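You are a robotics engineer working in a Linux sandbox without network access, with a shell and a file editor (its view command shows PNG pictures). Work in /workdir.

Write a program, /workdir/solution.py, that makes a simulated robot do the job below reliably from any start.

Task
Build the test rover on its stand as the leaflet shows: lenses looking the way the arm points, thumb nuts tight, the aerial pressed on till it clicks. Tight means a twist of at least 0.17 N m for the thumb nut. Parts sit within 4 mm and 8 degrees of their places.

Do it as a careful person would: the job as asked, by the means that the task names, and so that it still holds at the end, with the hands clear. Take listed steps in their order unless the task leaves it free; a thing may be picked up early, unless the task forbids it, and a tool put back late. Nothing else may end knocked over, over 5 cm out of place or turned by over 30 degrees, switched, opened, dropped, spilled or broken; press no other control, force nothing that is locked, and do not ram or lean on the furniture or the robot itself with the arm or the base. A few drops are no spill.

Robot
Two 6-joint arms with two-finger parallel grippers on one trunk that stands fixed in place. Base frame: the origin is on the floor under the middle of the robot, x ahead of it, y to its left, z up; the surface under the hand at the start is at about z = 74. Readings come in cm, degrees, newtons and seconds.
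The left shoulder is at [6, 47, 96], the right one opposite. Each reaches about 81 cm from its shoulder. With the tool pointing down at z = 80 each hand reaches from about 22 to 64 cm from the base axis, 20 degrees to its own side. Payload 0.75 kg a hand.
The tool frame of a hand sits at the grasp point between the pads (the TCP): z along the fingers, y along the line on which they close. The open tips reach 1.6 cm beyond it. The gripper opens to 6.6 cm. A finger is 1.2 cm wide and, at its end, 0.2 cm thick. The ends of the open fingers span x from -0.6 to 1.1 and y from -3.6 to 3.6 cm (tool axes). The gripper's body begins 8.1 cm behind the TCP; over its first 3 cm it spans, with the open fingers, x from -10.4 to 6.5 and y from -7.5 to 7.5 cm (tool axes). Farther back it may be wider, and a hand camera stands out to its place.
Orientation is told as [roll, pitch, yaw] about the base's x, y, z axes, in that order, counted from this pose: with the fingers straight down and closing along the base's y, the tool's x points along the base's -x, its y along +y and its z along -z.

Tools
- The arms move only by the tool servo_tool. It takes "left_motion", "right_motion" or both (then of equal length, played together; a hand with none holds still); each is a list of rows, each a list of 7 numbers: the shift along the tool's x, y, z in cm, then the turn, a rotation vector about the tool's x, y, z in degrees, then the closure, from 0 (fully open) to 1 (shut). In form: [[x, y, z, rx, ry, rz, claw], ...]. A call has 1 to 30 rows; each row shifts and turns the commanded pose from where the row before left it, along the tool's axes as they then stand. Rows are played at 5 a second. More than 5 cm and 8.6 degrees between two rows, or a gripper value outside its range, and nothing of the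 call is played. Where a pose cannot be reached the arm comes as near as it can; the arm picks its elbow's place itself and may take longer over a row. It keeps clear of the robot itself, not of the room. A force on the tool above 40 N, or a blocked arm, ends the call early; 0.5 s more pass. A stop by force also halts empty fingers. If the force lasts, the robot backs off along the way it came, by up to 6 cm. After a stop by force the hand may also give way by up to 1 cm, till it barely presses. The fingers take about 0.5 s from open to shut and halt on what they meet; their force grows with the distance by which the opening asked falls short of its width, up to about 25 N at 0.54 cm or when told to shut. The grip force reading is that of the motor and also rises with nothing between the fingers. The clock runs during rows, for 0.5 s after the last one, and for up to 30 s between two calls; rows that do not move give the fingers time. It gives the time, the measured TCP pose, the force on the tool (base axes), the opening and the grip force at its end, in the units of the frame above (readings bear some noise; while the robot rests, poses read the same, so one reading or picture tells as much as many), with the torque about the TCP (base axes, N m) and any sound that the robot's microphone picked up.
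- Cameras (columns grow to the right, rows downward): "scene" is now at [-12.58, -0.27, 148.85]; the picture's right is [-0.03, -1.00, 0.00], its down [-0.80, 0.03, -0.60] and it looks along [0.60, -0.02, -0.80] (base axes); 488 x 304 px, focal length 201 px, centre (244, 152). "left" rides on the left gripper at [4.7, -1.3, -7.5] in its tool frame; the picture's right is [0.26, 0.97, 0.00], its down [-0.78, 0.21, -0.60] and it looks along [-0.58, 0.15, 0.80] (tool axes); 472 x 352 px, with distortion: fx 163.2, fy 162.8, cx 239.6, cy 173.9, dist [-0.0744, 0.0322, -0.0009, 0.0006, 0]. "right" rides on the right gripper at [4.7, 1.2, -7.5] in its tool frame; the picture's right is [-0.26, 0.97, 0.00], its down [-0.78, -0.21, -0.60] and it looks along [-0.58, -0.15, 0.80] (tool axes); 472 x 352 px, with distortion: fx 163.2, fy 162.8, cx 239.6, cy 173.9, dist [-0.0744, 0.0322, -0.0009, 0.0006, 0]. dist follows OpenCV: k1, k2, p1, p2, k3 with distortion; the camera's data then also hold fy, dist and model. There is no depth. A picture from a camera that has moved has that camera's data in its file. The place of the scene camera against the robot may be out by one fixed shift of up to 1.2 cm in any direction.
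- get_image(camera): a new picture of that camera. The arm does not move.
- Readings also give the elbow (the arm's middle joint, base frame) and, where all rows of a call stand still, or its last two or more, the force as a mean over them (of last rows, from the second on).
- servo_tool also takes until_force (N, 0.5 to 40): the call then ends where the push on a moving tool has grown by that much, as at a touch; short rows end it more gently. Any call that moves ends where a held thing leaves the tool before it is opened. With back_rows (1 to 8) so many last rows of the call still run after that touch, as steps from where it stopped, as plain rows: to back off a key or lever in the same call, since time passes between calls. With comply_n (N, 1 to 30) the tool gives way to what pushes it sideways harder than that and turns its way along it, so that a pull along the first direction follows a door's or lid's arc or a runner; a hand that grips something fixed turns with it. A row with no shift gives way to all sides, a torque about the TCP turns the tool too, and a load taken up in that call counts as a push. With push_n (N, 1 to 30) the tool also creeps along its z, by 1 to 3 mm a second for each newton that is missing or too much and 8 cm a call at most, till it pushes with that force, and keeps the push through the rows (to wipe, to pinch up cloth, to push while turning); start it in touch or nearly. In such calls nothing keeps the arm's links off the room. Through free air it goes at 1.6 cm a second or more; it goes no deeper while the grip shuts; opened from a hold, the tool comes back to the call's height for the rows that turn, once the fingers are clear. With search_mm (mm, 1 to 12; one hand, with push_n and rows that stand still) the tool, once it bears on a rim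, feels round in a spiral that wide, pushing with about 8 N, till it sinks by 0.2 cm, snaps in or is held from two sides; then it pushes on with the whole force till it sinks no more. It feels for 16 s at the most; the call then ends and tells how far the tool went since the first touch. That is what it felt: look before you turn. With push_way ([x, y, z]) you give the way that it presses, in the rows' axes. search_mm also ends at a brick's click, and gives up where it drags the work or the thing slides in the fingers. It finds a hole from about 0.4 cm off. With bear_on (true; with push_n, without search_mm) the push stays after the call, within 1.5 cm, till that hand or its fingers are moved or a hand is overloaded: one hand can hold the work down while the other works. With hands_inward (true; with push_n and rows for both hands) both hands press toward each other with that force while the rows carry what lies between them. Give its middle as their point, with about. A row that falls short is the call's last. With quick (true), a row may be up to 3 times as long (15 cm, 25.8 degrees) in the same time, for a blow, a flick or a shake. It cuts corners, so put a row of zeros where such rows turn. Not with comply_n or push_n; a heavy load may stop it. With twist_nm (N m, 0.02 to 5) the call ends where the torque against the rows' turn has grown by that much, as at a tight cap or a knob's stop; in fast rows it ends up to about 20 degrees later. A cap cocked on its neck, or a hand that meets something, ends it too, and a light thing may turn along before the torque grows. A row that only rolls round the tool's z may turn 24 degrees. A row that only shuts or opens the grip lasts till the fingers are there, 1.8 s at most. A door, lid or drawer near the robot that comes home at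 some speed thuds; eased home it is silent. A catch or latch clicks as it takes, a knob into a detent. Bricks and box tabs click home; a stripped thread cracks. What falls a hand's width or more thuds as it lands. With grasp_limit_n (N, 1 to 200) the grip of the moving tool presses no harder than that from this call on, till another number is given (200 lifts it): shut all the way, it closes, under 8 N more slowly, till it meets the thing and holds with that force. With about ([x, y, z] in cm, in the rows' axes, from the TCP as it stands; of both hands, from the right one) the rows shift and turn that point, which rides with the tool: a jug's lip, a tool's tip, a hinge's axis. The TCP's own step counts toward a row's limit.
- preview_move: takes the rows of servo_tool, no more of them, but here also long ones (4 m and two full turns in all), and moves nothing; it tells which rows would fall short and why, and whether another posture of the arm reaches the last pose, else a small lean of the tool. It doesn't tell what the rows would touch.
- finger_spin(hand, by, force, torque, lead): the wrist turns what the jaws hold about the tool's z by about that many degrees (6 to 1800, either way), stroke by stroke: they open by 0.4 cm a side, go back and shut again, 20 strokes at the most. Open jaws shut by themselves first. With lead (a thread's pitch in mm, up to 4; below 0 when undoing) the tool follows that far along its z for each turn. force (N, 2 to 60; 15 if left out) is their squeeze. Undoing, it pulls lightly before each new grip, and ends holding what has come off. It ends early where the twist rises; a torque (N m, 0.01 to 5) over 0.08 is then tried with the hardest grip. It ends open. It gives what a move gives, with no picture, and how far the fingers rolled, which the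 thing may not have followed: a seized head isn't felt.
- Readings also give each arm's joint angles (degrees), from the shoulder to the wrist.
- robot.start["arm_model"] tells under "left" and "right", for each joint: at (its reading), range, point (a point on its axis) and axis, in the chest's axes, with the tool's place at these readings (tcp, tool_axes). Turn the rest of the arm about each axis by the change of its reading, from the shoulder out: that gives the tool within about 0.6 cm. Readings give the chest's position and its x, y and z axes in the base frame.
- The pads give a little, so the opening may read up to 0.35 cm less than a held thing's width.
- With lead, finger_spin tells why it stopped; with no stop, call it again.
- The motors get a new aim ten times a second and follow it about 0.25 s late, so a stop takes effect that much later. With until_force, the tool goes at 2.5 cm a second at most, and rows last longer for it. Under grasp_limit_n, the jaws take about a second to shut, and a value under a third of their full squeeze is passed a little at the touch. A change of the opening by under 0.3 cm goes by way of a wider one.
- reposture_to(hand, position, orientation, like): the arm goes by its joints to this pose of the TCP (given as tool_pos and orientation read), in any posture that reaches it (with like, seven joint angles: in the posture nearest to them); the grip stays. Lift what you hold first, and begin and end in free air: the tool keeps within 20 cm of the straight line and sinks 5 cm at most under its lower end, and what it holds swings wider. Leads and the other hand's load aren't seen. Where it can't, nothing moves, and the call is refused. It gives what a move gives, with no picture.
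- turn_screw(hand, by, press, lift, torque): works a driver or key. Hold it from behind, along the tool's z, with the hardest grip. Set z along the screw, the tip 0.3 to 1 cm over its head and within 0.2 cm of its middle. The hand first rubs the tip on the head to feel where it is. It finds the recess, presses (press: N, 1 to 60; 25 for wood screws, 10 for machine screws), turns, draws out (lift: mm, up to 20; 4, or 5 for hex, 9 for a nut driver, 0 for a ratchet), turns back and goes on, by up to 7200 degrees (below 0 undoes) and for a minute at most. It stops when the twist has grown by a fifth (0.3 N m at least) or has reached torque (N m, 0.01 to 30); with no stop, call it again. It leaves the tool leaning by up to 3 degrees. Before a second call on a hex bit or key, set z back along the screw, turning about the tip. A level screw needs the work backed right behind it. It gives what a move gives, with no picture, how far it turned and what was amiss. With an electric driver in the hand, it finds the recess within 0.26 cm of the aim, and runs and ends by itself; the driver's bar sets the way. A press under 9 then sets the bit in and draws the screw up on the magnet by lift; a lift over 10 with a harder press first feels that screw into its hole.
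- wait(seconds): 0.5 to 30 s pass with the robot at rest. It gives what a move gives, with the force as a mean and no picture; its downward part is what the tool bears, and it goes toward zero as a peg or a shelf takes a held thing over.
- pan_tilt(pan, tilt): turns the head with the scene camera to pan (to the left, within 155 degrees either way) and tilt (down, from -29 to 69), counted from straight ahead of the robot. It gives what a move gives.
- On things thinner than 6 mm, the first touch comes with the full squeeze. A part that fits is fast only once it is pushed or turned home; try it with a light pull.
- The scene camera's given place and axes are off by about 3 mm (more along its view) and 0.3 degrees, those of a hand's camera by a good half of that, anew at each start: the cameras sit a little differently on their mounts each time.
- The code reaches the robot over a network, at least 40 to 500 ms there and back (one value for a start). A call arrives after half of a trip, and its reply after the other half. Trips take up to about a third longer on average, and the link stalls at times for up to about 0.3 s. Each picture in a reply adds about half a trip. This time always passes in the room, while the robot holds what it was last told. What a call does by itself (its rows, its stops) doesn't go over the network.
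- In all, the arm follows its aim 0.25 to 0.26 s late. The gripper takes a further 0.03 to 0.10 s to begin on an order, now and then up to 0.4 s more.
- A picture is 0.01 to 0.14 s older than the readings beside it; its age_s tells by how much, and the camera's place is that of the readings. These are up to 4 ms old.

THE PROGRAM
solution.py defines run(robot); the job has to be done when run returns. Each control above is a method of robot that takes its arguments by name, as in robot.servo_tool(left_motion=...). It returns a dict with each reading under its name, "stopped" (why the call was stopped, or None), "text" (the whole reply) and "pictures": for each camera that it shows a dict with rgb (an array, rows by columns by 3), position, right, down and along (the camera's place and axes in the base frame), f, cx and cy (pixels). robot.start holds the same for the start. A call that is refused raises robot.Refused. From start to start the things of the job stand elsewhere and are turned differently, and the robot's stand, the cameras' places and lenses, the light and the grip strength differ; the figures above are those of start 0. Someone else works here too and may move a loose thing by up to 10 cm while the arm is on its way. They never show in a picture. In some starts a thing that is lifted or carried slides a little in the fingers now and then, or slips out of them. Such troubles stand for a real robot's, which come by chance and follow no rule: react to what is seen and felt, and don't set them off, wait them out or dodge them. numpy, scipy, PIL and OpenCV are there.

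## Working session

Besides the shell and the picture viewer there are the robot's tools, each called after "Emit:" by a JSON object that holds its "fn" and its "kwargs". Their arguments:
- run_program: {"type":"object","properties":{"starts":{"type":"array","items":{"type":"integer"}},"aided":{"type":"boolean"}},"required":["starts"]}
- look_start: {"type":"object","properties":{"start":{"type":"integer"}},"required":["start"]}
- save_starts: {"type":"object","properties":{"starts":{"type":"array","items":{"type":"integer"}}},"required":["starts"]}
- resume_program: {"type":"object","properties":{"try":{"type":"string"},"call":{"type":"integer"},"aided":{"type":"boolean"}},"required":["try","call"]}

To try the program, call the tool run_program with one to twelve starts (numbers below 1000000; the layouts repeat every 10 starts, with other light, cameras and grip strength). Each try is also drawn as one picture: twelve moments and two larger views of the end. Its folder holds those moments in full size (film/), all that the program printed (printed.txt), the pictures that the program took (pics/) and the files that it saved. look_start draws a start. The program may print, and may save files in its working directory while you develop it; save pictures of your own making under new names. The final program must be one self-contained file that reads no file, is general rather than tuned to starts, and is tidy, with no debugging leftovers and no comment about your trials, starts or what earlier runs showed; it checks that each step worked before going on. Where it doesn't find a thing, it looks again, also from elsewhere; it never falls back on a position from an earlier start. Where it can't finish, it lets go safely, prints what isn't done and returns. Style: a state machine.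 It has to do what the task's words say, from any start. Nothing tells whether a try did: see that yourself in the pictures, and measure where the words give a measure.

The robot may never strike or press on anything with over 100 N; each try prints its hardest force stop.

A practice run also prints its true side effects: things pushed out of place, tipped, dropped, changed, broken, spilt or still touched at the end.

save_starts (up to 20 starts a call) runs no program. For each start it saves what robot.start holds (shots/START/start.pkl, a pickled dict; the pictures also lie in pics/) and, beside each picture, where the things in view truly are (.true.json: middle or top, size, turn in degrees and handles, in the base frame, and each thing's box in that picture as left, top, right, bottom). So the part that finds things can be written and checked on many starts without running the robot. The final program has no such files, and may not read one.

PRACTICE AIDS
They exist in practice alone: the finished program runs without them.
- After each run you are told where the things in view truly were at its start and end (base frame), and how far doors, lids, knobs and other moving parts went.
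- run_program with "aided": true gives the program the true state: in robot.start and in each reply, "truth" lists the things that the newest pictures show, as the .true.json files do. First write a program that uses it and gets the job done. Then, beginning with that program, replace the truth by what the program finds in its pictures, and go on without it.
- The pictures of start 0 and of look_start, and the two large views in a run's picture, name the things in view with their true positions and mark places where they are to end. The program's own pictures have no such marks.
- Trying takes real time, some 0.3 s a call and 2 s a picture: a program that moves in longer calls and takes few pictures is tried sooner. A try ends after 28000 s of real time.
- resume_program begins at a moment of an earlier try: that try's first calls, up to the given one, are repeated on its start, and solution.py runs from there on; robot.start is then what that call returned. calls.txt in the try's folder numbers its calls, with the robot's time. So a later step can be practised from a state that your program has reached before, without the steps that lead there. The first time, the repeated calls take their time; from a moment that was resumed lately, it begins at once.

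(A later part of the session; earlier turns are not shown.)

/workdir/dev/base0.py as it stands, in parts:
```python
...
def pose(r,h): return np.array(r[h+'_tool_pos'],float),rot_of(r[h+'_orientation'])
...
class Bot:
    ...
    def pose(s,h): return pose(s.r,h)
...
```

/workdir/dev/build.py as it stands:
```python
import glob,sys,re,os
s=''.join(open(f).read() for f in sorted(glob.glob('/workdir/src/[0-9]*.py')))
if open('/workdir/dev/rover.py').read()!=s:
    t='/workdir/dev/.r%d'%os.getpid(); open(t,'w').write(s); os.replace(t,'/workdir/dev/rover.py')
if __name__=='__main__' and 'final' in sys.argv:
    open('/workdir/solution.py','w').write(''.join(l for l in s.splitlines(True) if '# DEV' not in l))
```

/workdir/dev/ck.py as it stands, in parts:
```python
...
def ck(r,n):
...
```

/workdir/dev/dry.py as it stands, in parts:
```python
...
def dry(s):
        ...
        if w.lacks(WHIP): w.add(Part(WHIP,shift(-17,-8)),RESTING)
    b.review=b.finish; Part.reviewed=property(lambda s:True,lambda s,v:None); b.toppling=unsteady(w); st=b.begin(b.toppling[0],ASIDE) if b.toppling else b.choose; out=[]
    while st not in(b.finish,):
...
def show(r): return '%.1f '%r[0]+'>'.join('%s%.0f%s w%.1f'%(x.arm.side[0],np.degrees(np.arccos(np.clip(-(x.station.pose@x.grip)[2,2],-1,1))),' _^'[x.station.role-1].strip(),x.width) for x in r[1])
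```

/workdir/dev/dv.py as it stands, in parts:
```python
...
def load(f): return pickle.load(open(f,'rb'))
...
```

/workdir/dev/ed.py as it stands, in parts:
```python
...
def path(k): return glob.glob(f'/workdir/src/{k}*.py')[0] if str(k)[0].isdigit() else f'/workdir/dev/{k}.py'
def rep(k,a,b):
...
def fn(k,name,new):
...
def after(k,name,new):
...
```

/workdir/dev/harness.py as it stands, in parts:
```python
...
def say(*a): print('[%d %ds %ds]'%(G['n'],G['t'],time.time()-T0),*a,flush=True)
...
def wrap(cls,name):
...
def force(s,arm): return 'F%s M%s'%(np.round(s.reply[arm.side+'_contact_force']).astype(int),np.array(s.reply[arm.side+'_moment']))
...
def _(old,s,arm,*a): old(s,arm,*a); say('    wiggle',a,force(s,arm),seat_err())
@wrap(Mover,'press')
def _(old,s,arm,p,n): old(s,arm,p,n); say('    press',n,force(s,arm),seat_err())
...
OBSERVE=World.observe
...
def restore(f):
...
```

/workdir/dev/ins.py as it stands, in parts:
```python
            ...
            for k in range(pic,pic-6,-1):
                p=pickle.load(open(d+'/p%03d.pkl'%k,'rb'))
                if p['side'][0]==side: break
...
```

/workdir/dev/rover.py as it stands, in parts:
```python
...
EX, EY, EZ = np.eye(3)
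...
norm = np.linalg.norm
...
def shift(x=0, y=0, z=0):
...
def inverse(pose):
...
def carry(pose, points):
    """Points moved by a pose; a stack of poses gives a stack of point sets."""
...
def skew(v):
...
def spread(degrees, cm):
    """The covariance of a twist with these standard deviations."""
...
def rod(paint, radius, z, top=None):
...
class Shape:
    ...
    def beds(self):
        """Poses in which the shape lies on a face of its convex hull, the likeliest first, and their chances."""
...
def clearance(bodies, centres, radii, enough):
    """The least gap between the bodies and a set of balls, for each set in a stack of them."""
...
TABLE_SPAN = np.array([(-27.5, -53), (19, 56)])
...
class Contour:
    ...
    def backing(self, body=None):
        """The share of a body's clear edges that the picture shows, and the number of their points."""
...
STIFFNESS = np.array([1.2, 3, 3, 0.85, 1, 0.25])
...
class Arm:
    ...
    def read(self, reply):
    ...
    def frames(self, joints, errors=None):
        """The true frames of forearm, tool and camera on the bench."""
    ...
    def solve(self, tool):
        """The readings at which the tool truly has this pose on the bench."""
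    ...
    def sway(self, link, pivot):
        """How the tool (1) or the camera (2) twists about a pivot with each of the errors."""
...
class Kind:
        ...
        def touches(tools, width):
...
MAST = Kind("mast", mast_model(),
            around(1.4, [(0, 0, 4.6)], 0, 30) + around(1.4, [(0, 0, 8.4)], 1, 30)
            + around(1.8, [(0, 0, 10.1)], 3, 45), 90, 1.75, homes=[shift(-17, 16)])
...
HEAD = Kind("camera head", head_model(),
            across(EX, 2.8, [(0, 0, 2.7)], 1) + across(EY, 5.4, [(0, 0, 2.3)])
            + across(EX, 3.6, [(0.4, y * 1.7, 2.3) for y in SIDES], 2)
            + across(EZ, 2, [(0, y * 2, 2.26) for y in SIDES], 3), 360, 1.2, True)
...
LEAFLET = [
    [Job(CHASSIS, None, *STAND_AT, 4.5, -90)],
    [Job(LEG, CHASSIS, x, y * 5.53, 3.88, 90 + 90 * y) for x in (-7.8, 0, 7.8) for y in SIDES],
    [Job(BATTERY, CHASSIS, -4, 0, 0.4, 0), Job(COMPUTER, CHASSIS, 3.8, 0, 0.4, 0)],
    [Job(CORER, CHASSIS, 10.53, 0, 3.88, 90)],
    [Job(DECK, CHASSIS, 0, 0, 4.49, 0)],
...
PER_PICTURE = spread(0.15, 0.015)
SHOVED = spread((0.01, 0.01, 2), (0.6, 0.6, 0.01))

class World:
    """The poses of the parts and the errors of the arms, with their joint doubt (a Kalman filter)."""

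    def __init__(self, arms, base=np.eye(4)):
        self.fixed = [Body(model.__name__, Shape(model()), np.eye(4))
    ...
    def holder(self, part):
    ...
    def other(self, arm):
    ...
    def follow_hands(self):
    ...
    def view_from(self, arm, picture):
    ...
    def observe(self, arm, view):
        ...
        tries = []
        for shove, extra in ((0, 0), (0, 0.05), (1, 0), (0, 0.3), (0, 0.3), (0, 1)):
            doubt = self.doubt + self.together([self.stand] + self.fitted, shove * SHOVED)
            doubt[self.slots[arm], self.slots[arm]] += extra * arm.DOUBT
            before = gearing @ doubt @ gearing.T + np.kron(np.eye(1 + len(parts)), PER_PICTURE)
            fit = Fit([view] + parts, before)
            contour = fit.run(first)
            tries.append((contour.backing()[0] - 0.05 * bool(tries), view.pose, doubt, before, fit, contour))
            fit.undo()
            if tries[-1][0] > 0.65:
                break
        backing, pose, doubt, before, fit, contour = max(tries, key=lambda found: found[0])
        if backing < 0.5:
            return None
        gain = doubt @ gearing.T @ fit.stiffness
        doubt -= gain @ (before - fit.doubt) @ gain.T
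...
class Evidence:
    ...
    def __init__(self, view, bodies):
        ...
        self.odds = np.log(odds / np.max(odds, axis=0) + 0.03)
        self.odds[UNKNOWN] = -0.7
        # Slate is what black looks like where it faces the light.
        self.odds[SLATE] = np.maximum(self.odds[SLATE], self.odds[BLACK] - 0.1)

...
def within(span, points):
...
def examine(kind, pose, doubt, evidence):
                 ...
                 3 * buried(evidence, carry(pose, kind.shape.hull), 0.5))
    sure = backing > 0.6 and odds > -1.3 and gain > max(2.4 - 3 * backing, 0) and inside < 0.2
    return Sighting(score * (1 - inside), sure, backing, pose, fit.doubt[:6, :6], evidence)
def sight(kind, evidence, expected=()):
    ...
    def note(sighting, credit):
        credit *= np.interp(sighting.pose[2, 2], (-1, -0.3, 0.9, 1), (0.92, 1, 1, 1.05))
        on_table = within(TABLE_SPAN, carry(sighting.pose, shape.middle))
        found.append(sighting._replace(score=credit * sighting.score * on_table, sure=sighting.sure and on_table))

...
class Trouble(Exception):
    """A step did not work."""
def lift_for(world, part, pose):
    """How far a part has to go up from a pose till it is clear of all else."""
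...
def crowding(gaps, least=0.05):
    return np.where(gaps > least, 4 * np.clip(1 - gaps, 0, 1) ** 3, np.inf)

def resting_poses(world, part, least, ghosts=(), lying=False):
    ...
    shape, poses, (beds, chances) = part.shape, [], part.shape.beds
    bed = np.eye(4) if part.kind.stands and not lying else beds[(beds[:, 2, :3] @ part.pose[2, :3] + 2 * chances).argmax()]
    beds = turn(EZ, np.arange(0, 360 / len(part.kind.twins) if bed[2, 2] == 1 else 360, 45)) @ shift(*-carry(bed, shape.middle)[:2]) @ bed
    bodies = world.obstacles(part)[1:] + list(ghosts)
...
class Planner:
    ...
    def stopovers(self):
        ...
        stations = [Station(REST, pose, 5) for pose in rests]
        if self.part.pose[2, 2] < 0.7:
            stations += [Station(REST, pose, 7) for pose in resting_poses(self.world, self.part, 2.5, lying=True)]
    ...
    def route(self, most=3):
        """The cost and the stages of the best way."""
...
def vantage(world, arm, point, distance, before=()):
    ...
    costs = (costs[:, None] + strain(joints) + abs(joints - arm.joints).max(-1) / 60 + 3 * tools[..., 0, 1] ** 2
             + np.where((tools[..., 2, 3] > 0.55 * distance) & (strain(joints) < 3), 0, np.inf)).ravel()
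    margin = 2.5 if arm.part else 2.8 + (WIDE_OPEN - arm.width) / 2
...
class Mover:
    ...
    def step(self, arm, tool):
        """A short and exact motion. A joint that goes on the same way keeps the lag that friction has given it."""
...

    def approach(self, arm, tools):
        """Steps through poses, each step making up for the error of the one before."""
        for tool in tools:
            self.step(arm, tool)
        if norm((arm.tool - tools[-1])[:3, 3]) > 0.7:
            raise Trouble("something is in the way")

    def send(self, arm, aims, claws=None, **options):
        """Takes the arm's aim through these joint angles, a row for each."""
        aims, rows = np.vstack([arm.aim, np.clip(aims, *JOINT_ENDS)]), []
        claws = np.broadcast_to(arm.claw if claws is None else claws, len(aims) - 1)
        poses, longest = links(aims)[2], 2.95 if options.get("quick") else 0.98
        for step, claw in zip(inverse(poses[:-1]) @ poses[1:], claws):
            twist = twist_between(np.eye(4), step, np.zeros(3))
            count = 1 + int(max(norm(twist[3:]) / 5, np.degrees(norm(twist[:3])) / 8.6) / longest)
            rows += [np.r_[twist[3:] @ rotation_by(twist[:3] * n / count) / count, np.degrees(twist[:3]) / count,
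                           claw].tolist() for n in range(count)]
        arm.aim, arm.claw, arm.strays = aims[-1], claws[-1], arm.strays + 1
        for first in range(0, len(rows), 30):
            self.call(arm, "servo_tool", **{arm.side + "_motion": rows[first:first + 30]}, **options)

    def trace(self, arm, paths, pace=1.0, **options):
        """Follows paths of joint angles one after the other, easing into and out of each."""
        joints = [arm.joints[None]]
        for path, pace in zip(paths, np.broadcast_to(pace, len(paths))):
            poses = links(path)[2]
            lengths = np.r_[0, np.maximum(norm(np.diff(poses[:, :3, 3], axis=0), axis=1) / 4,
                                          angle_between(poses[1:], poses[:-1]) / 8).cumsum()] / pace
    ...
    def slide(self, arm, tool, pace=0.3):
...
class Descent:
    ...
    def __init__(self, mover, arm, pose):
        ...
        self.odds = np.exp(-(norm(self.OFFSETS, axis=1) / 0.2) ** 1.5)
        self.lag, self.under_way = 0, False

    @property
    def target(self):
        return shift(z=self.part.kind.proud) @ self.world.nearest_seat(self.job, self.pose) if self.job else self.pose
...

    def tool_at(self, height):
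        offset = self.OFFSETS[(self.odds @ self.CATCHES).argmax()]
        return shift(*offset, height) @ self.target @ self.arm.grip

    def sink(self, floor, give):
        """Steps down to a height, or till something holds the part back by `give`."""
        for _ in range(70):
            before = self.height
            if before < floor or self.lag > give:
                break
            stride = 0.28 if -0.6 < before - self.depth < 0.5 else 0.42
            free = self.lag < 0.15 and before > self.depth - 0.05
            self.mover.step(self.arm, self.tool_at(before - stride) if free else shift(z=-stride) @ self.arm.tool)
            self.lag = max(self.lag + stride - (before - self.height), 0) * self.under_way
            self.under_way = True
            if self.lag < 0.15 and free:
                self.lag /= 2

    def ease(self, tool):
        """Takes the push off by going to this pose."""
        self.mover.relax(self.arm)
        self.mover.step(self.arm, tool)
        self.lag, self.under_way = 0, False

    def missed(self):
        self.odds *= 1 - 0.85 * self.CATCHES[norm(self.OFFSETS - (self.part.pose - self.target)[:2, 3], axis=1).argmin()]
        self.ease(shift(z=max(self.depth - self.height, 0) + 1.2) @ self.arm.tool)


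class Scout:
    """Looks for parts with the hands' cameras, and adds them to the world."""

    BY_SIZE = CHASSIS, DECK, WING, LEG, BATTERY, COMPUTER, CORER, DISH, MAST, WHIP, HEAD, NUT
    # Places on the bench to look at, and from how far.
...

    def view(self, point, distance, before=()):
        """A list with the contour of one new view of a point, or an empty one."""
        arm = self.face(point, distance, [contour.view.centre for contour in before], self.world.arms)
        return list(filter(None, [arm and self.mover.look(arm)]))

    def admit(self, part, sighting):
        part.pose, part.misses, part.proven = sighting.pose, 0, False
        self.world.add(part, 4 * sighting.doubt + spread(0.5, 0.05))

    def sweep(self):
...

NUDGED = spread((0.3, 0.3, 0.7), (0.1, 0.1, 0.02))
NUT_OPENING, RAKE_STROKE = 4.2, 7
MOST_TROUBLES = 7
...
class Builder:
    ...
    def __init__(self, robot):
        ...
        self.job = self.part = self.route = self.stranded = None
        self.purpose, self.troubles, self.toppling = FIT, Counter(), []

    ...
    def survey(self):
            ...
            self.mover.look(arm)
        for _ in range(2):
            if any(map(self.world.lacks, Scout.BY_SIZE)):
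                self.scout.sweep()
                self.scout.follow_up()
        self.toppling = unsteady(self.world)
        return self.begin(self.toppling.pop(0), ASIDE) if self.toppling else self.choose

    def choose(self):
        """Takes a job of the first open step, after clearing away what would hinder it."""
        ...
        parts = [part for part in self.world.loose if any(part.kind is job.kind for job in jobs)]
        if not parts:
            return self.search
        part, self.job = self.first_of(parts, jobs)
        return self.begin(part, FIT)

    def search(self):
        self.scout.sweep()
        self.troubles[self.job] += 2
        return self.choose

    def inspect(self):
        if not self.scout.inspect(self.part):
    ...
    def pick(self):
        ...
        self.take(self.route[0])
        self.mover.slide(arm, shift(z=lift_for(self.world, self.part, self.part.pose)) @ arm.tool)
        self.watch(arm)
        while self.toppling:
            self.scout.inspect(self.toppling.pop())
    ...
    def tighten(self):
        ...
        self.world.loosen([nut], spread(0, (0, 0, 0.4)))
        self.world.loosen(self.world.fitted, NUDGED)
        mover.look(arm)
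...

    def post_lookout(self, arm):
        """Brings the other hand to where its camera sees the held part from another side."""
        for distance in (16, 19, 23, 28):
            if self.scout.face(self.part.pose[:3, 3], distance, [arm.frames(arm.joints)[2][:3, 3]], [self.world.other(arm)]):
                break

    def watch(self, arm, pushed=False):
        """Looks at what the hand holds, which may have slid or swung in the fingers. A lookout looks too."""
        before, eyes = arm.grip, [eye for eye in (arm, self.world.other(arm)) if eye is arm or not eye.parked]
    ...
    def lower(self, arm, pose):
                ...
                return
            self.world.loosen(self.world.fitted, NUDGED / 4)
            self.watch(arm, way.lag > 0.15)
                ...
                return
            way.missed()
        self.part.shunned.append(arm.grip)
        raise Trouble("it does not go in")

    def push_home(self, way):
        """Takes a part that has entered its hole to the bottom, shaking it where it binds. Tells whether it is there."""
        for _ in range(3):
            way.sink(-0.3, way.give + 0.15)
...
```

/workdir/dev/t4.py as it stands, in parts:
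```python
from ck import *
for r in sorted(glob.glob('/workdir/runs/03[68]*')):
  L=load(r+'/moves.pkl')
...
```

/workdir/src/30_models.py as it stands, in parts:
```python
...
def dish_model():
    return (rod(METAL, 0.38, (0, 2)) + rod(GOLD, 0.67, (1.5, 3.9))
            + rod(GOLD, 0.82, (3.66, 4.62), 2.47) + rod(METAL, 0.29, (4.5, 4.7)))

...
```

```bash
cd /workdir/dev; cat > /tmp/e.py <<'EOF'
from ed import *
# A
fn('75','Mover.approach','''
    def approach(self, arm, tools):
        """Steps through poses, each step making up for the error of the one before."""
        for tool in tools[:-1]:
            self.step(arm, tool)
        for allowed in (0.45, 0.55, 0.7):
            self.step(arm, tools[-1])
            if norm((arm.tool - tools[-1])[:3, 3]) < allowed:
                return
        raise Trouble("something is in the way")

    def draw(self, arm, height):
        """Pulls a held part straight up out of its hole, shaking it where it binds."""
        start, lag = arm.tool, 0
        self.relax(arm)
        for _ in range(16):
            before = (arm.tool - start)[2, 3]
            if before > height:
                return
            self.step(arm, shift(z=before + 0.7) @ start)
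            lag = max(lag + before + 0.55 - (arm.tool - start)[2, 3], 0)
            if lag > 0.6:
                self.wiggle(arm)
                self.relax(arm)
                lag = 0
        raise Trouble("it is stuck")
''')
rep('75','''        self.lag, self.under_way = 0, False

    @property
    def target''','''        self.lag, self.under_way, self.touches = 0, False, []

    @property
    def target''')
fn('75','Descent.sink','''
    def sink(self, floor, give):
        """Steps down to a height, or till something holds the part back by `give`.

        The soft arm slips sideways where it is held back, so the next step leans against that.
        """
        gearing, held_back = self.arm.sway(1, self.part.pose[:3, 3])[3:, :6], 0
        slip = gearing / STIFFNESS @ gearing[2]
        for _ in range(70):
            before = self.height
            if before < floor or self.lag > give:
                break
            stride = 0.28 if -0.6 < before - self.depth < 0.5 else 0.42
            free = self.lag < 0.15 and before > self.depth - 0.05
            self.mover.step(self.arm, self.tool_at(before - stride) if free
                            else shift(*-held_back * slip[:2] / slip[2], -stride) @ self.arm.tool)
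            held_back = max(stride - (before - self.height), -self.lag) * self.under_way
            self.lag, self.under_way = self.lag + held_back, True
            if self.lag > 0.15:
                self.touches.append((self.part.pose - self.target)[:2, 3])
            elif free:
                self.lag /= 2
''')
fn('75','Descent.missed','''
    def missed(self):
        now = (self.part.pose - self.target)[:2, 3]
        spots = [now + touch - self.touches[-1] for touch in self.touches] + [now]
        self.odds *= 1 - 0.8 * self.CATCHES[cdist(spots, self.OFFSETS).argmin(1)].max(0)
        self.odds *= 1 - 0.3 * self.CATCHES[self.likeliest]
        self.likeliest, self.touches = (self.odds @ self.CATCHES).argmax(), []
        self.ease(shift(z=max(self.depth - self.height, 0) + 1.2) @ self.arm.tool)
''')
fn('75','Descent.tool_at','''
    def tool_at(self, height):
        return shift(*self.OFFSETS[self.likeliest], height) @ self.target @ self.arm.grip
''')
rep('75','''        self.lag, self.under_way, self.touches = 0, False, []''','''        self.likeliest, self.touches = self.odds.argmax(), []
        self.lag, self.under_way = 0, False''')
# D
rep('70','(tools[..., 2, 3] > 0.55 * distance)','(tools[..., 2, 3] > min(0.55 * distance, distance - 11.5))')
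fn('78','Scout.view','''
    def view(self, point, distance, before=()):
        """A list with the contour of one new view of a point, or an empty one."""
        for farther in (0, 4, 9):
            arm = self.face(point, distance + farther, [contour.view.centre for contour in before], self.world.arms)
            if arm:
                return list(filter(None, [self.mover.look(arm)]))
        return []
''')
# E
rep('65','odds > -1.3 and gain','odds > 0.5 - 3 * backing and gain')
rep('65','''        self.odds[UNKNOWN] = -0.7
''','''        self.odds[UNKNOWN] = -0.7
        self.odds[WHITE:METAL + 1, light.min(-1) > np.log(250)] = 0
''')
rep('65','''        on_table = within(TABLE_SPAN, carry(sighting.pose, shape.middle))
        found.append(sighting._replace(score=credit * sighting.score * on_table, sure=sighting.sure and on_table))''',
'''        rests = (within(TABLE_SPAN, carry(sighting.pose, shape.middle))
                 and clearance(evidence[0].bodies, carry(sighting.pose, shape.edges), 0, 2) < 1.2)
        found.append(sighting._replace(score=credit * sighting.backing * sighting.score * rests, sure=sighting.sure and rests))''')
# C
rep('70','''    return np.where(gaps > least, 4 * np.clip(1 - gaps, 0, 1) ** 3, np.inf)''','''    return np.where(gaps > least, 4 * np.clip(1 - gaps, 0, 1) ** 3 + 100 * np.maximum(-gaps, 0), np.inf)''')
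rep('70','''    bed = np.eye(4) if part.kind.stands and not lying else beds[(beds[:, 2, :3] @ part.pose[2, :3] + 2 * chances).argmax()]
''','''    holder = world.holder(part)
    up = -holder.grip[:3, 2] if holder else part.pose[2, :3]
    bed = np.eye(4) if part.kind.stands and not lying else beds[(beds[:, 2, :3] @ up + 2 * chances).argmax()]
''')
rep('70','''        if self.part.pose[2, 2] < 0.7:''','''        if self.part.pose[2, 2] < 0.7 or self.holder and self.holder.grip[2, 2] > -0.5:''')
# F
rep('80','''        self.mover.slide(arm, shift(z=lift_for(self.world, self.part, self.part.pose)) @ arm.tool)
        self.watch(arm)
''','''        clear = shift(z=lift_for(self.world, self.part, self.part.pose)) @ arm.tool
        depth = Descent(self.mover, arm, self.part.pose).depth
        if depth:
            self.mover.draw(arm, depth - 0.4)
        self.mover.slide(arm, clear)
        if (clear - arm.tool)[2, 3] > 1.3:
            self.mover.draw(arm, (clear - arm.tool)[2, 3] - 0.4)
        self.watch(arm)
''')
# G
fn('60','World.together','''
    def together(self, bodies, doubt, pivot=None):
        """The joint doubt that comes of one motion of all these bodies or arms."""
        gearing, pivot = np.zeros((len(self.doubt), 6)), bodies[0].centre if pivot is None else pivot
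        for body in bodies:
            rows = gearing[self.slots[body]]
            rows, centre = (rows[12:18], body.root[:3, 3]) if body in self.arms else (rows, body.centre)
            rows[:], rows[3:, :3] = np.eye(6), skew(pivot - centre)
        return gearing @ doubt @ gearing.T
''')
fn('60','World.loosen','''
    def loosen(self, bodies, doubt, pivot=None):
        if bodies:
            self.doubt += self.together(bodies, doubt, pivot)

    def nudge(self, share=1.0):
        """Allows for a touch on the rover. The mast has play in its socket."""
        self.loosen(self.fitted, share * NUDGED)
        for part in self.fitted:
            if part.kind is MAST:
                self.loosen([part], spread((1.2, 1.2, 1), 0.01), part.pose[:3, 3] + EZ)
''')
rep('60','''SHOVED = ''','''NUDGED = spread((0.3, 0.3, 0.7), (0.1, 0.1, 0.02))
SHOVED = ''')
rep('80','''NUDGED = spread((0.3, 0.3, 0.7), (0.1, 0.1, 0.02))
''','')
f=path('80'); s=open(f).read(); s=s.replace('self.world.loosen(self.world.fitted, NUDGED)','self.world.nudge()').replace('self.world.loosen(self.world.fitted, NUDGED / 4)','self.world.nudge(0.25)'); open(f,'w').write(s)
fn('80','Builder.post_lookout','''
    def post_lookout(self, arm):
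        """Brings the other hand to where its camera sees the held part from a new side."""
        before = [eye.frames(eye.joints)[2][:3, 3] for eye in self.world.arms]
        for distance in (16, 19, 23, 28):
            if self.scout.face(self.part.pose[:3, 3], distance, before, [self.world.other(arm)]):
                break
''')
rep('80','''            way.missed()
''','''            way.missed()
            if attempt % 3 == 1 and way.depth:
                self.post_lookout(arm)
            if attempt % 3 == 1 or self.part.kind is HEAD:
                self.world.nudge(0.25)
                self.watch(arm)
''')
rep('30','''rod(GOLD, 0.82, (3.66, 4.62), 2.47) + rod(METAL, 0.29, (4.5, 4.7)))''','''rod(GOLD, 0.82, (3.62, 4.47), 2.49) + rod(GOLD, 2.49, (4.47, 4.64), 2.42) + rod(METAL, 0.29, (4.5, 4.7)))''')
EOF
./py /tmp/e.py; ./py build.py; cat > replay.py <<'EOF'
# replays the survey's pictures through the filter
from ck import *
def replay(r,n=16,verbose=False):
    run=rundir(r); old=H.restore(sorted(glob.glob(run+'/ck_*'))[0])[0].world; arms=old.arms; final={a.side:a.errors.copy() for a in arms}
    for a in arms: a.errors=np.zeros((5,6)); a.part=None
    w=World(arms,arms[0].root@inverse(arms[0].shoulder)); out=[]
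    for i in range(1,n+1):
        d=load(run+'/p%03d.pkl'%i); a=arms[d['side']=='right']; a.width=d['width']
        if d['parts']: break
        v=w.view_from(a,d['pic']); c=H.OBSERVE(w,a,v); e=final[a.side].copy(); e[4]=0; ref=a.frames(a.joints,e)[2]; P=carry(ref,np.array([0,-9,27.]))
        out.append('%s/%d'%('--' if c is None else '%d'%(100*c.backing()[0]),10*norm(carry(v.pose,np.array([0,-9,27.]))-P)))
    print(r[-3:],' '.join(out),flush=True)
if __name__=='__main__':
    for r in sys.argv[1:]:
        for d in sorted(glob.glob('/workdir/runs/'+r+'*')): replay(d)
EOF
time ./py replay.py 038 037; ./py ed.py table_model Fit
```

```text
120 69/1 84/0 75/1 86/0 81/1 54/1 57/0 81/0 83/2 79/0 87/1 79/1 85/1 81/3 69/7 75/6
123 63/8 72/6 82/9 70/4 74/2 --/6 59/2 68/2 77/1 81/1 81/5 68/3 84/6 83/6 62/2 77/1
127 68/3 76/2 70/0 69/1 63/0 65/0 59/1 79/0 81/1 79/0 87/1 75/0 91/0 82/1 63/1 81/1
129 65/1 70/1 62/1 62/0 50/1 --/2 --/2 62/0 66/0 67/2 71/0 63/1 80/2 64/4 51/3 68/2
110 76/1 82/0 78/0 79/0 77/0 69/1 65/0 81/0 80/1 62/2 69/1 76/1 86/1
111 74/0 80/1 72/0 76/0 70/0 57/0 57/0 78/0 93/1 57/4 63/4 61/5 74/1
112 76/0 82/0 68/0 75/0 72/0 58/0 66/0 84/0 85/0 80/1 80/1 75/0 85/0
113 67/3 84/0 77/0 70/1 72/1 60/0 64/0 81/0 88/0 85/1 74/0 77/0 82/0
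114 76/0 85/1 82/0 55/0 72/0 63/0 62/1 84/0 95/0 88/0 80/0 83/0 86/0
def table_model():
    return (box(TABLE, (-26.5, 60), 60, (-4, -1)) + box(BROWN, *MAT_SPAN.T, (-1, -0.1))
            + box(MAT, *MAT_SPAN.T, (-0.1, 0)))
class Fit:
    """Moves views and bodies, within their joint doubt, till model edges lie on the pictures' edges."""

    def __init__(self, things, doubt):
        self.slots = {thing: slice(6 * n, 6 * n + 6) for n, thing in enumerate(things)}
        self.starts = {thing: (thing.pose, thing.centre) for thing in things}
        self.doubt, self.stiffness, self.twists = doubt, np.linalg.inv(doubt), np.zeros(len(doubt))

    def move(self, change):
        self.twists = self.twists + change
        for thing, (pose, centre) in self.starts.items():
            thing.pose = screw(self.twists[self.slots[thing]], centre) @ pose

    def undo(self):
        for thing, (pose, _) in self.starts.items():
            thing.pose = pose

    def rows(self, contour):
        """How far each edge point moves across its edge with each twist, and how far it has moved."""
        points, moved, pull = contour.gearing()
        rows = np.zeros((len(points), len(self.twists)))
        movers = [(body, contour.owner == n, 1) for n, body in enumerate(contour.bodies)]
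        for thing, own, sign in movers + [(contour.view, slice(None), -1)]:
            if thing in self.slots:
                lever = np.cross(points[own] - thing.centre, pull[own])
                rows[own, self.slots[thing]] = sign * np.hstack([lever, pull[own]])
        return rows, moved

    def scatter(self, rows):
        """The doubt of each edge point, in pixels."""
        return np.sqrt(((rows @ self.doubt) * rows).sum(1))

    def search(self, contour, thing):
        """Tries many poses of one thing, in rounds that close in on the best of them."""
        (rows, moved), slot = self.rows(contour), self.slots[thing]
        if len(rows) < 8:
            return
        follow = self.doubt[:, slot] @ np.linalg.inv(np.linalg.cholesky(self.doubt[slot, slot])).T
        rows = np.float32(rows @ follow)
        width, tries = np.median(norm(rows, axis=1)), RANDOM.normal(size=(1500, 6))
        for blur in np.maximum(width * np.array([0.4, 0.3, 0.2, 0.15]), 1.2):
            bell = np.exp(-0.5 * (np.subtract.outer(contour.steps, contour.steps) / blur) ** 2)
            merit = np.log(0.2 + np.minimum(contour.strength @ bell, 1)) * contour.worth[:, None]
            steps = np.float32(2 * tries) @ rows.T + np.float32(2 * (moved - contour.steps[0]) + 0.5)
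            steps = np.clip(steps, 0, len(bell) - 1).astype(np.int32) + len(bell) * np.arange(len(rows))
            scores = np.float32(merit).take(steps).sum(1) - 0.5 * (tries ** 2).sum(1)
            best = tries[np.argsort(-scores)[:20]]
            tries = np.vstack([best, RANDOM.multivariate_normal(best[:5].mean(0), np.cov(best.T), 400)])
        self.move(follow @ best[:3].mean(0))
        self.doubt = self.doubt - follow @ follow.T * (1 - min(1.5 / width, 1) ** 2)

    def settle(self, contours, shares, finest):
        """Takes a step for each share of the points' doubt, by which their edges are blurred."""
        scatters = [self.scatter(self.rows(contour)[0]) for contour in contours]
        for share in shares:
            matrix, vector = self.stiffness.copy(), -self.stiffness @ self.twists
            for contour, scatter in zip(contours, scatters):
                rows, moved = self.rows(contour)
                blur = np.hypot(finest, share * np.minimum(scatter, 6))
                errors, weights = contour.match(moved, blur)
                weighted = rows.T * (weights / (0.7 * blur) ** 2)
                matrix += weighted @ rows
                vector += weighted @ errors
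            self.doubt = np.linalg.inv(matrix)
            self.move(1.2 * self.doubt @ vector)

    def run(self, first):
        """Fits a view and its bodies from coarse to fine; gives the last contour."""
        view, bodies, (rows, _) = first.view, first.bodies, self.rows(first)
        for thing in self.slots:
            own = slice(None) if thing is view else first.owner == bodies.index(thing)
            width = np.median(np.r_[0, self.scatter(rows[own])])
            if width > 3:
                reach = int(min(2.5 * width, 30))
                self.search(Contour(view, bodies if thing is view else [thing], bodies, reach, 6), thing)
        self.settle([Contour(view, bodies, (), 7, 5)], (1, 0.7, 0.5, 0.3), 1)
        contour = Contour(view, bodies, (), 3)
        self.settle([contour], (2, 1, 0), 0.7)
        return contourTraceback (most recent call last):
  File "/workdir/dev/replay.py", line 15, in <module>
    for d in sorted(glob.glob('/workdir/runs/'+r+'*')): replay(d)
                                                        ~~~~~~^^^
  File "/workdir/dev/replay.py", line 8, in replay
    d=load(run+'/p%03d.pkl'%i); a=arms[d['side']=='right']; a.width=d['width']
  File "/workdir/dev/dv.py", line 8, in load
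    def load(f): return pickle.load(open(f,'rb'))
                                    ~~~~^^^^^^^^
FileNotFoundError: [Errno 2] No such file or directory: '/workdir/runs/037_start115/p014.pkl'

real	0m26.817s
user	0m21.507s
sys	0m0.541s
```

```bash
cd /workdir/dev; cat > /tmp/e.py <<'EOF'
from ed import *
rep('60','''        for shove, extra in ((0, 0), (0, 0.05), (1, 0), (0, 0.3), (0, 0.3), (0, 1)):
            doubt = self.doubt + self.together([self.stand] + self.fitted, shove * SHOVED)
            doubt[self.slots[arm], self.slots[arm]] += extra * arm.DOUBT
''','''        for extra, stand, mat, price in self.SURPRISES:
            doubt = (self.doubt + self.together([self.stand] + self.fitted, stand * SHOVED)
                     + self.together(self.arms, mat * SHOVED, np.zeros(3)))
            doubt[self.slots[arm], self.slots[arm]] += extra * arm.DOUBT
''')
rep('60','contour.backing()[0] - 0.05 * bool(tries)','contour.backing()[0] - price')
rep('60','''            if tries[-1][0] > 0.65:
''','''            if tries[-1][0] > 0.65 - price / 3:
''')
rep('60','''        if backing < 0.5:
            return None
''','''        if backing < 0.48:
            return tries[0][-1] if tries[0][0] > 0.4 else None
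''')
rep('60','''    def __init__(self, arms, base=np.eye(4)):''','''    # What is tried where a picture fits badly: more doubt of the arm, a shove of the stand or of the mat; its price.
    SURPRISES = ((0, 0, 0, 0), (0.05, 0, 0, 0.06), (0, 1, 0, 0.07), (0, 0, 1, 0.12), (0.3, 0, 0, 0.14),
                 (0.02, 0, 6, 0.17), (1, 0, 0, 0.18))

    def __init__(self, arms, base=np.eye(4)):''')
rep('80','''        self.scout.follow_up()
        for part in sorted(''','''        self.scout.follow_up()
        if self.world.missing > self.unfound:
            return self.search
        self.unfound = self.world.missing
        for part in sorted(''')
rep('80','''        if not parts:
            return self.search
''','''        if not parts:
            self.troubles[self.job] += 2
            return self.search
''')
fn('80','Builder.search','''
    def search(self):
        self.scout.search()
        self.unfound = self.world.missing
        return self.choose
''')
rep('80','''        for _ in range(2):
            if any(map(self.world.lacks, Scout.BY_SIZE)):
                self.scout.sweep()
                self.scout.follow_up()
''','''        for _ in range(2):
            self.scout.search()
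''')
rep('80','self.purpose, self.troubles, self.toppling = FIT, Counter(), []','self.purpose, self.troubles, self.toppling, self.unfound = FIT, Counter(), [], 0')
after('78','Scout.admit','''
    def search(self):
        if self.world.missing:
            self.sweep()
            self.follow_up()
''')
after('60','World.lacks','''
    @property
    def missing(self):
        return sum(map(len, LEAFLET)) - len(self.parts)
''')
EOF
./py /tmp/e.py; ./py build.py; ./py replay.py 038;  time ./py refit.py dish 038_start120 038_start127 038_start129 2>&1 | tail -5
```

```text
120 69/1 84/0 75/1 86/0 81/1 54/1 57/0 81/0 83/2 79/0 87/1 80/1 85/1 81/2 63/2 83/2
123 55/8 84/5 76/6 70/2 74/2 57/2 58/2 77/0 84/0 81/1 90/3 78/5 85/6 83/6 66/6 80/1
127 66/7 76/1 71/0 69/1 63/0 65/1 57/0 79/0 82/1 80/0 87/1 76/0 91/0 83/1 63/1 82/1
129 65/1 70/1 62/1 62/0 50/1 46/2 49/0 62/0 66/0 67/2 72/0 62/2 80/2 59/1 52/0 69/1
55 pictures
backing 0.923
    return (rod(METAL, 0.45, (0, 2)) + rod(GOLD, 0.67, (1.45, 3.90))
            + rod(GOLD, 0.85, (3.57, 4.52), 2.48) + rod(GOLD, 2.47, (4.51, 4.61), 2.44) + rod(METAL, 0.28, (4.50, 4.72)))
unsure [('dish', 3.9), ('dish', 0.85), ('dish', 3.57), ('dish', 4.5), ('dish', 4.72)]
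real	3m0.740s
user	2m30.674s
sys	0m5.325s
```

```bash
cd /workdir/dev; cat > /tmp/e.py <<'EOF'
from ed import *
rep('30','''rod(GOLD, 0.82, (3.62, 4.47), 2.49) + rod(GOLD, 2.49, (4.47, 4.64), 2.42) + rod(METAL, 0.29, (4.5, 4.7)))''','''rod(GOLD, 0.84, (3.58, 4.51), 2.48) + rod(GOLD, 2.48, (4.51, 4.61), 2.44) + rod(METAL, 0.28, (4.5, 4.72)))''')
rep('30','''(rod(METAL, 0.38, (0, 2)) + rod(GOLD, 0.67, (1.5, 3.9))''','''(rod(METAL, 0.34, (0, 0.4), 0.43) + rod(METAL, 0.43, (0.4, 2)) + rod(GOLD, 0.67, (1.46, 3.9))''')
rep('harness','''@wrap(Mover,'press')''','''@wrap(Mover,'draw')
def _(old,s,arm,h):
    t,n=arm.tool,G['n']
    try: old(s,arm,h)
    finally: say('    draw',arm.side[0],'%.1f'%h,G['n']-n,(arm.tool-t)[:3,3],force(s,arm))
@wrap(Mover,'press')''')
EOF
./py /tmp/e.py; ./py build.py; sed -i 's/b.toppling=unsteady(w);/b.toppling=unsteady(w); b.unfound=99;/' dry.py; cat > t4.py <<'EOF'
from ck import *
from dry import show
for r,n in(('038_start129',1340),('038_start127',1539),('038_start123',796)):
    b=ck(r,n); a=b.world.holder(b.part); a.joints=a.solve(b.route[0].station.pose@a.grip); b.world.follow_hands()
    g=a.sway(1,b.part.pose[:3,3])[3:,:6]; s=g/STIFFNESS@g[2]; print(s[:2]/s[2]*.28); b.world.nudge()
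    print(show(b.route_to_seat(b.part,b.job)))
    d=Descent(b.mover,a,b.route[0].station.pose); d.ease=lambda t:0; o=[]
    for k in range(12):
        p=d.OFFSETS[d.likeliest]; o.append(p); b.part.pose=shift(*p)@d.target; d.touches=[p-.05,p]; d.missed()
print((100*np.array(o)).astype(int).tolist())
b=ck('038_start123',931); print(show(b.route_to_seat(b.part,b.job)))
EOF
./py t4.py; (./py dry.py 1 & ./py dry.py 4; wait)
```

```text
[0.09 0.06]
1.1 r46 w4.5
[0.06 0.06]
0.3 r23 w5.3
[0.07 0.03]
12.8 r2_ w2.3>r53 w2.5
[[0, 0], [15, 0], [-5, 15], [-5, -20], [-25, -5], [15, 20], [15, -20], [-20, 20], [30, 0], [0, 30], [-15, -10], [30, 20]]
12.9 r1_ w2.3>r38 w2.5
1 *leg l22@0,23, *dish r15@-17,0, RAKE mast l38 x1[ 9. 14.], chassis l23, leg l15_>r69^>l95^>r45(38), leg l52, leg l30, leg l38, leg l22, leg l22, battery r46^>l30(23), computer r38(15), arm l33^>r30(19), deck r41^>l95^>r60(40), nut l45, nut l30, wing r59^>l53^>r90^>l52(51), wing r38, aerial l15, dish l30, mast l45, head l53
4 *computer r15@-18,-22, *arm r0@-6,18, *head r0@-12,-40, *nut r22@-18,22, chassis r22, leg l45^>r45(23), leg l44^>r53(26), leg l45^>r45_>r23(44), leg r52, leg r52, leg r45, battery r15, computer r15, arm r0_>r90(27), deck r15, nut r15, nut r15, wing r8, wing r30, dish r15, aerial r15, mast r30, head r22
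```

```bash
cd /workdir; cat solution.py; cd dev; ./py build.py; wc -l ../src/* rover.py
```

```text
import sys; sys.path.insert(0,'/workdir/dev')
from harness import *
def run(robot):
    go_on(4); G['most']=14; G['until']=3600
    main(robot)
   110 ../src/10_geometry.py
   258 ../src/20_shapes.py
   136 ../src/30_models.py
   254 ../src/40_vision.py
   162 ../src/50_arm.py
   123 ../src/55_parts.py
   209 ../src/60_world.py
   287 ../src/65_find.py
   305 ../src/70_plan.py
   247 ../src/75_move.py
   101 ../src/78_scout.py
   461 ../src/80_build.py
  2653 rover.py
  5306 total
```

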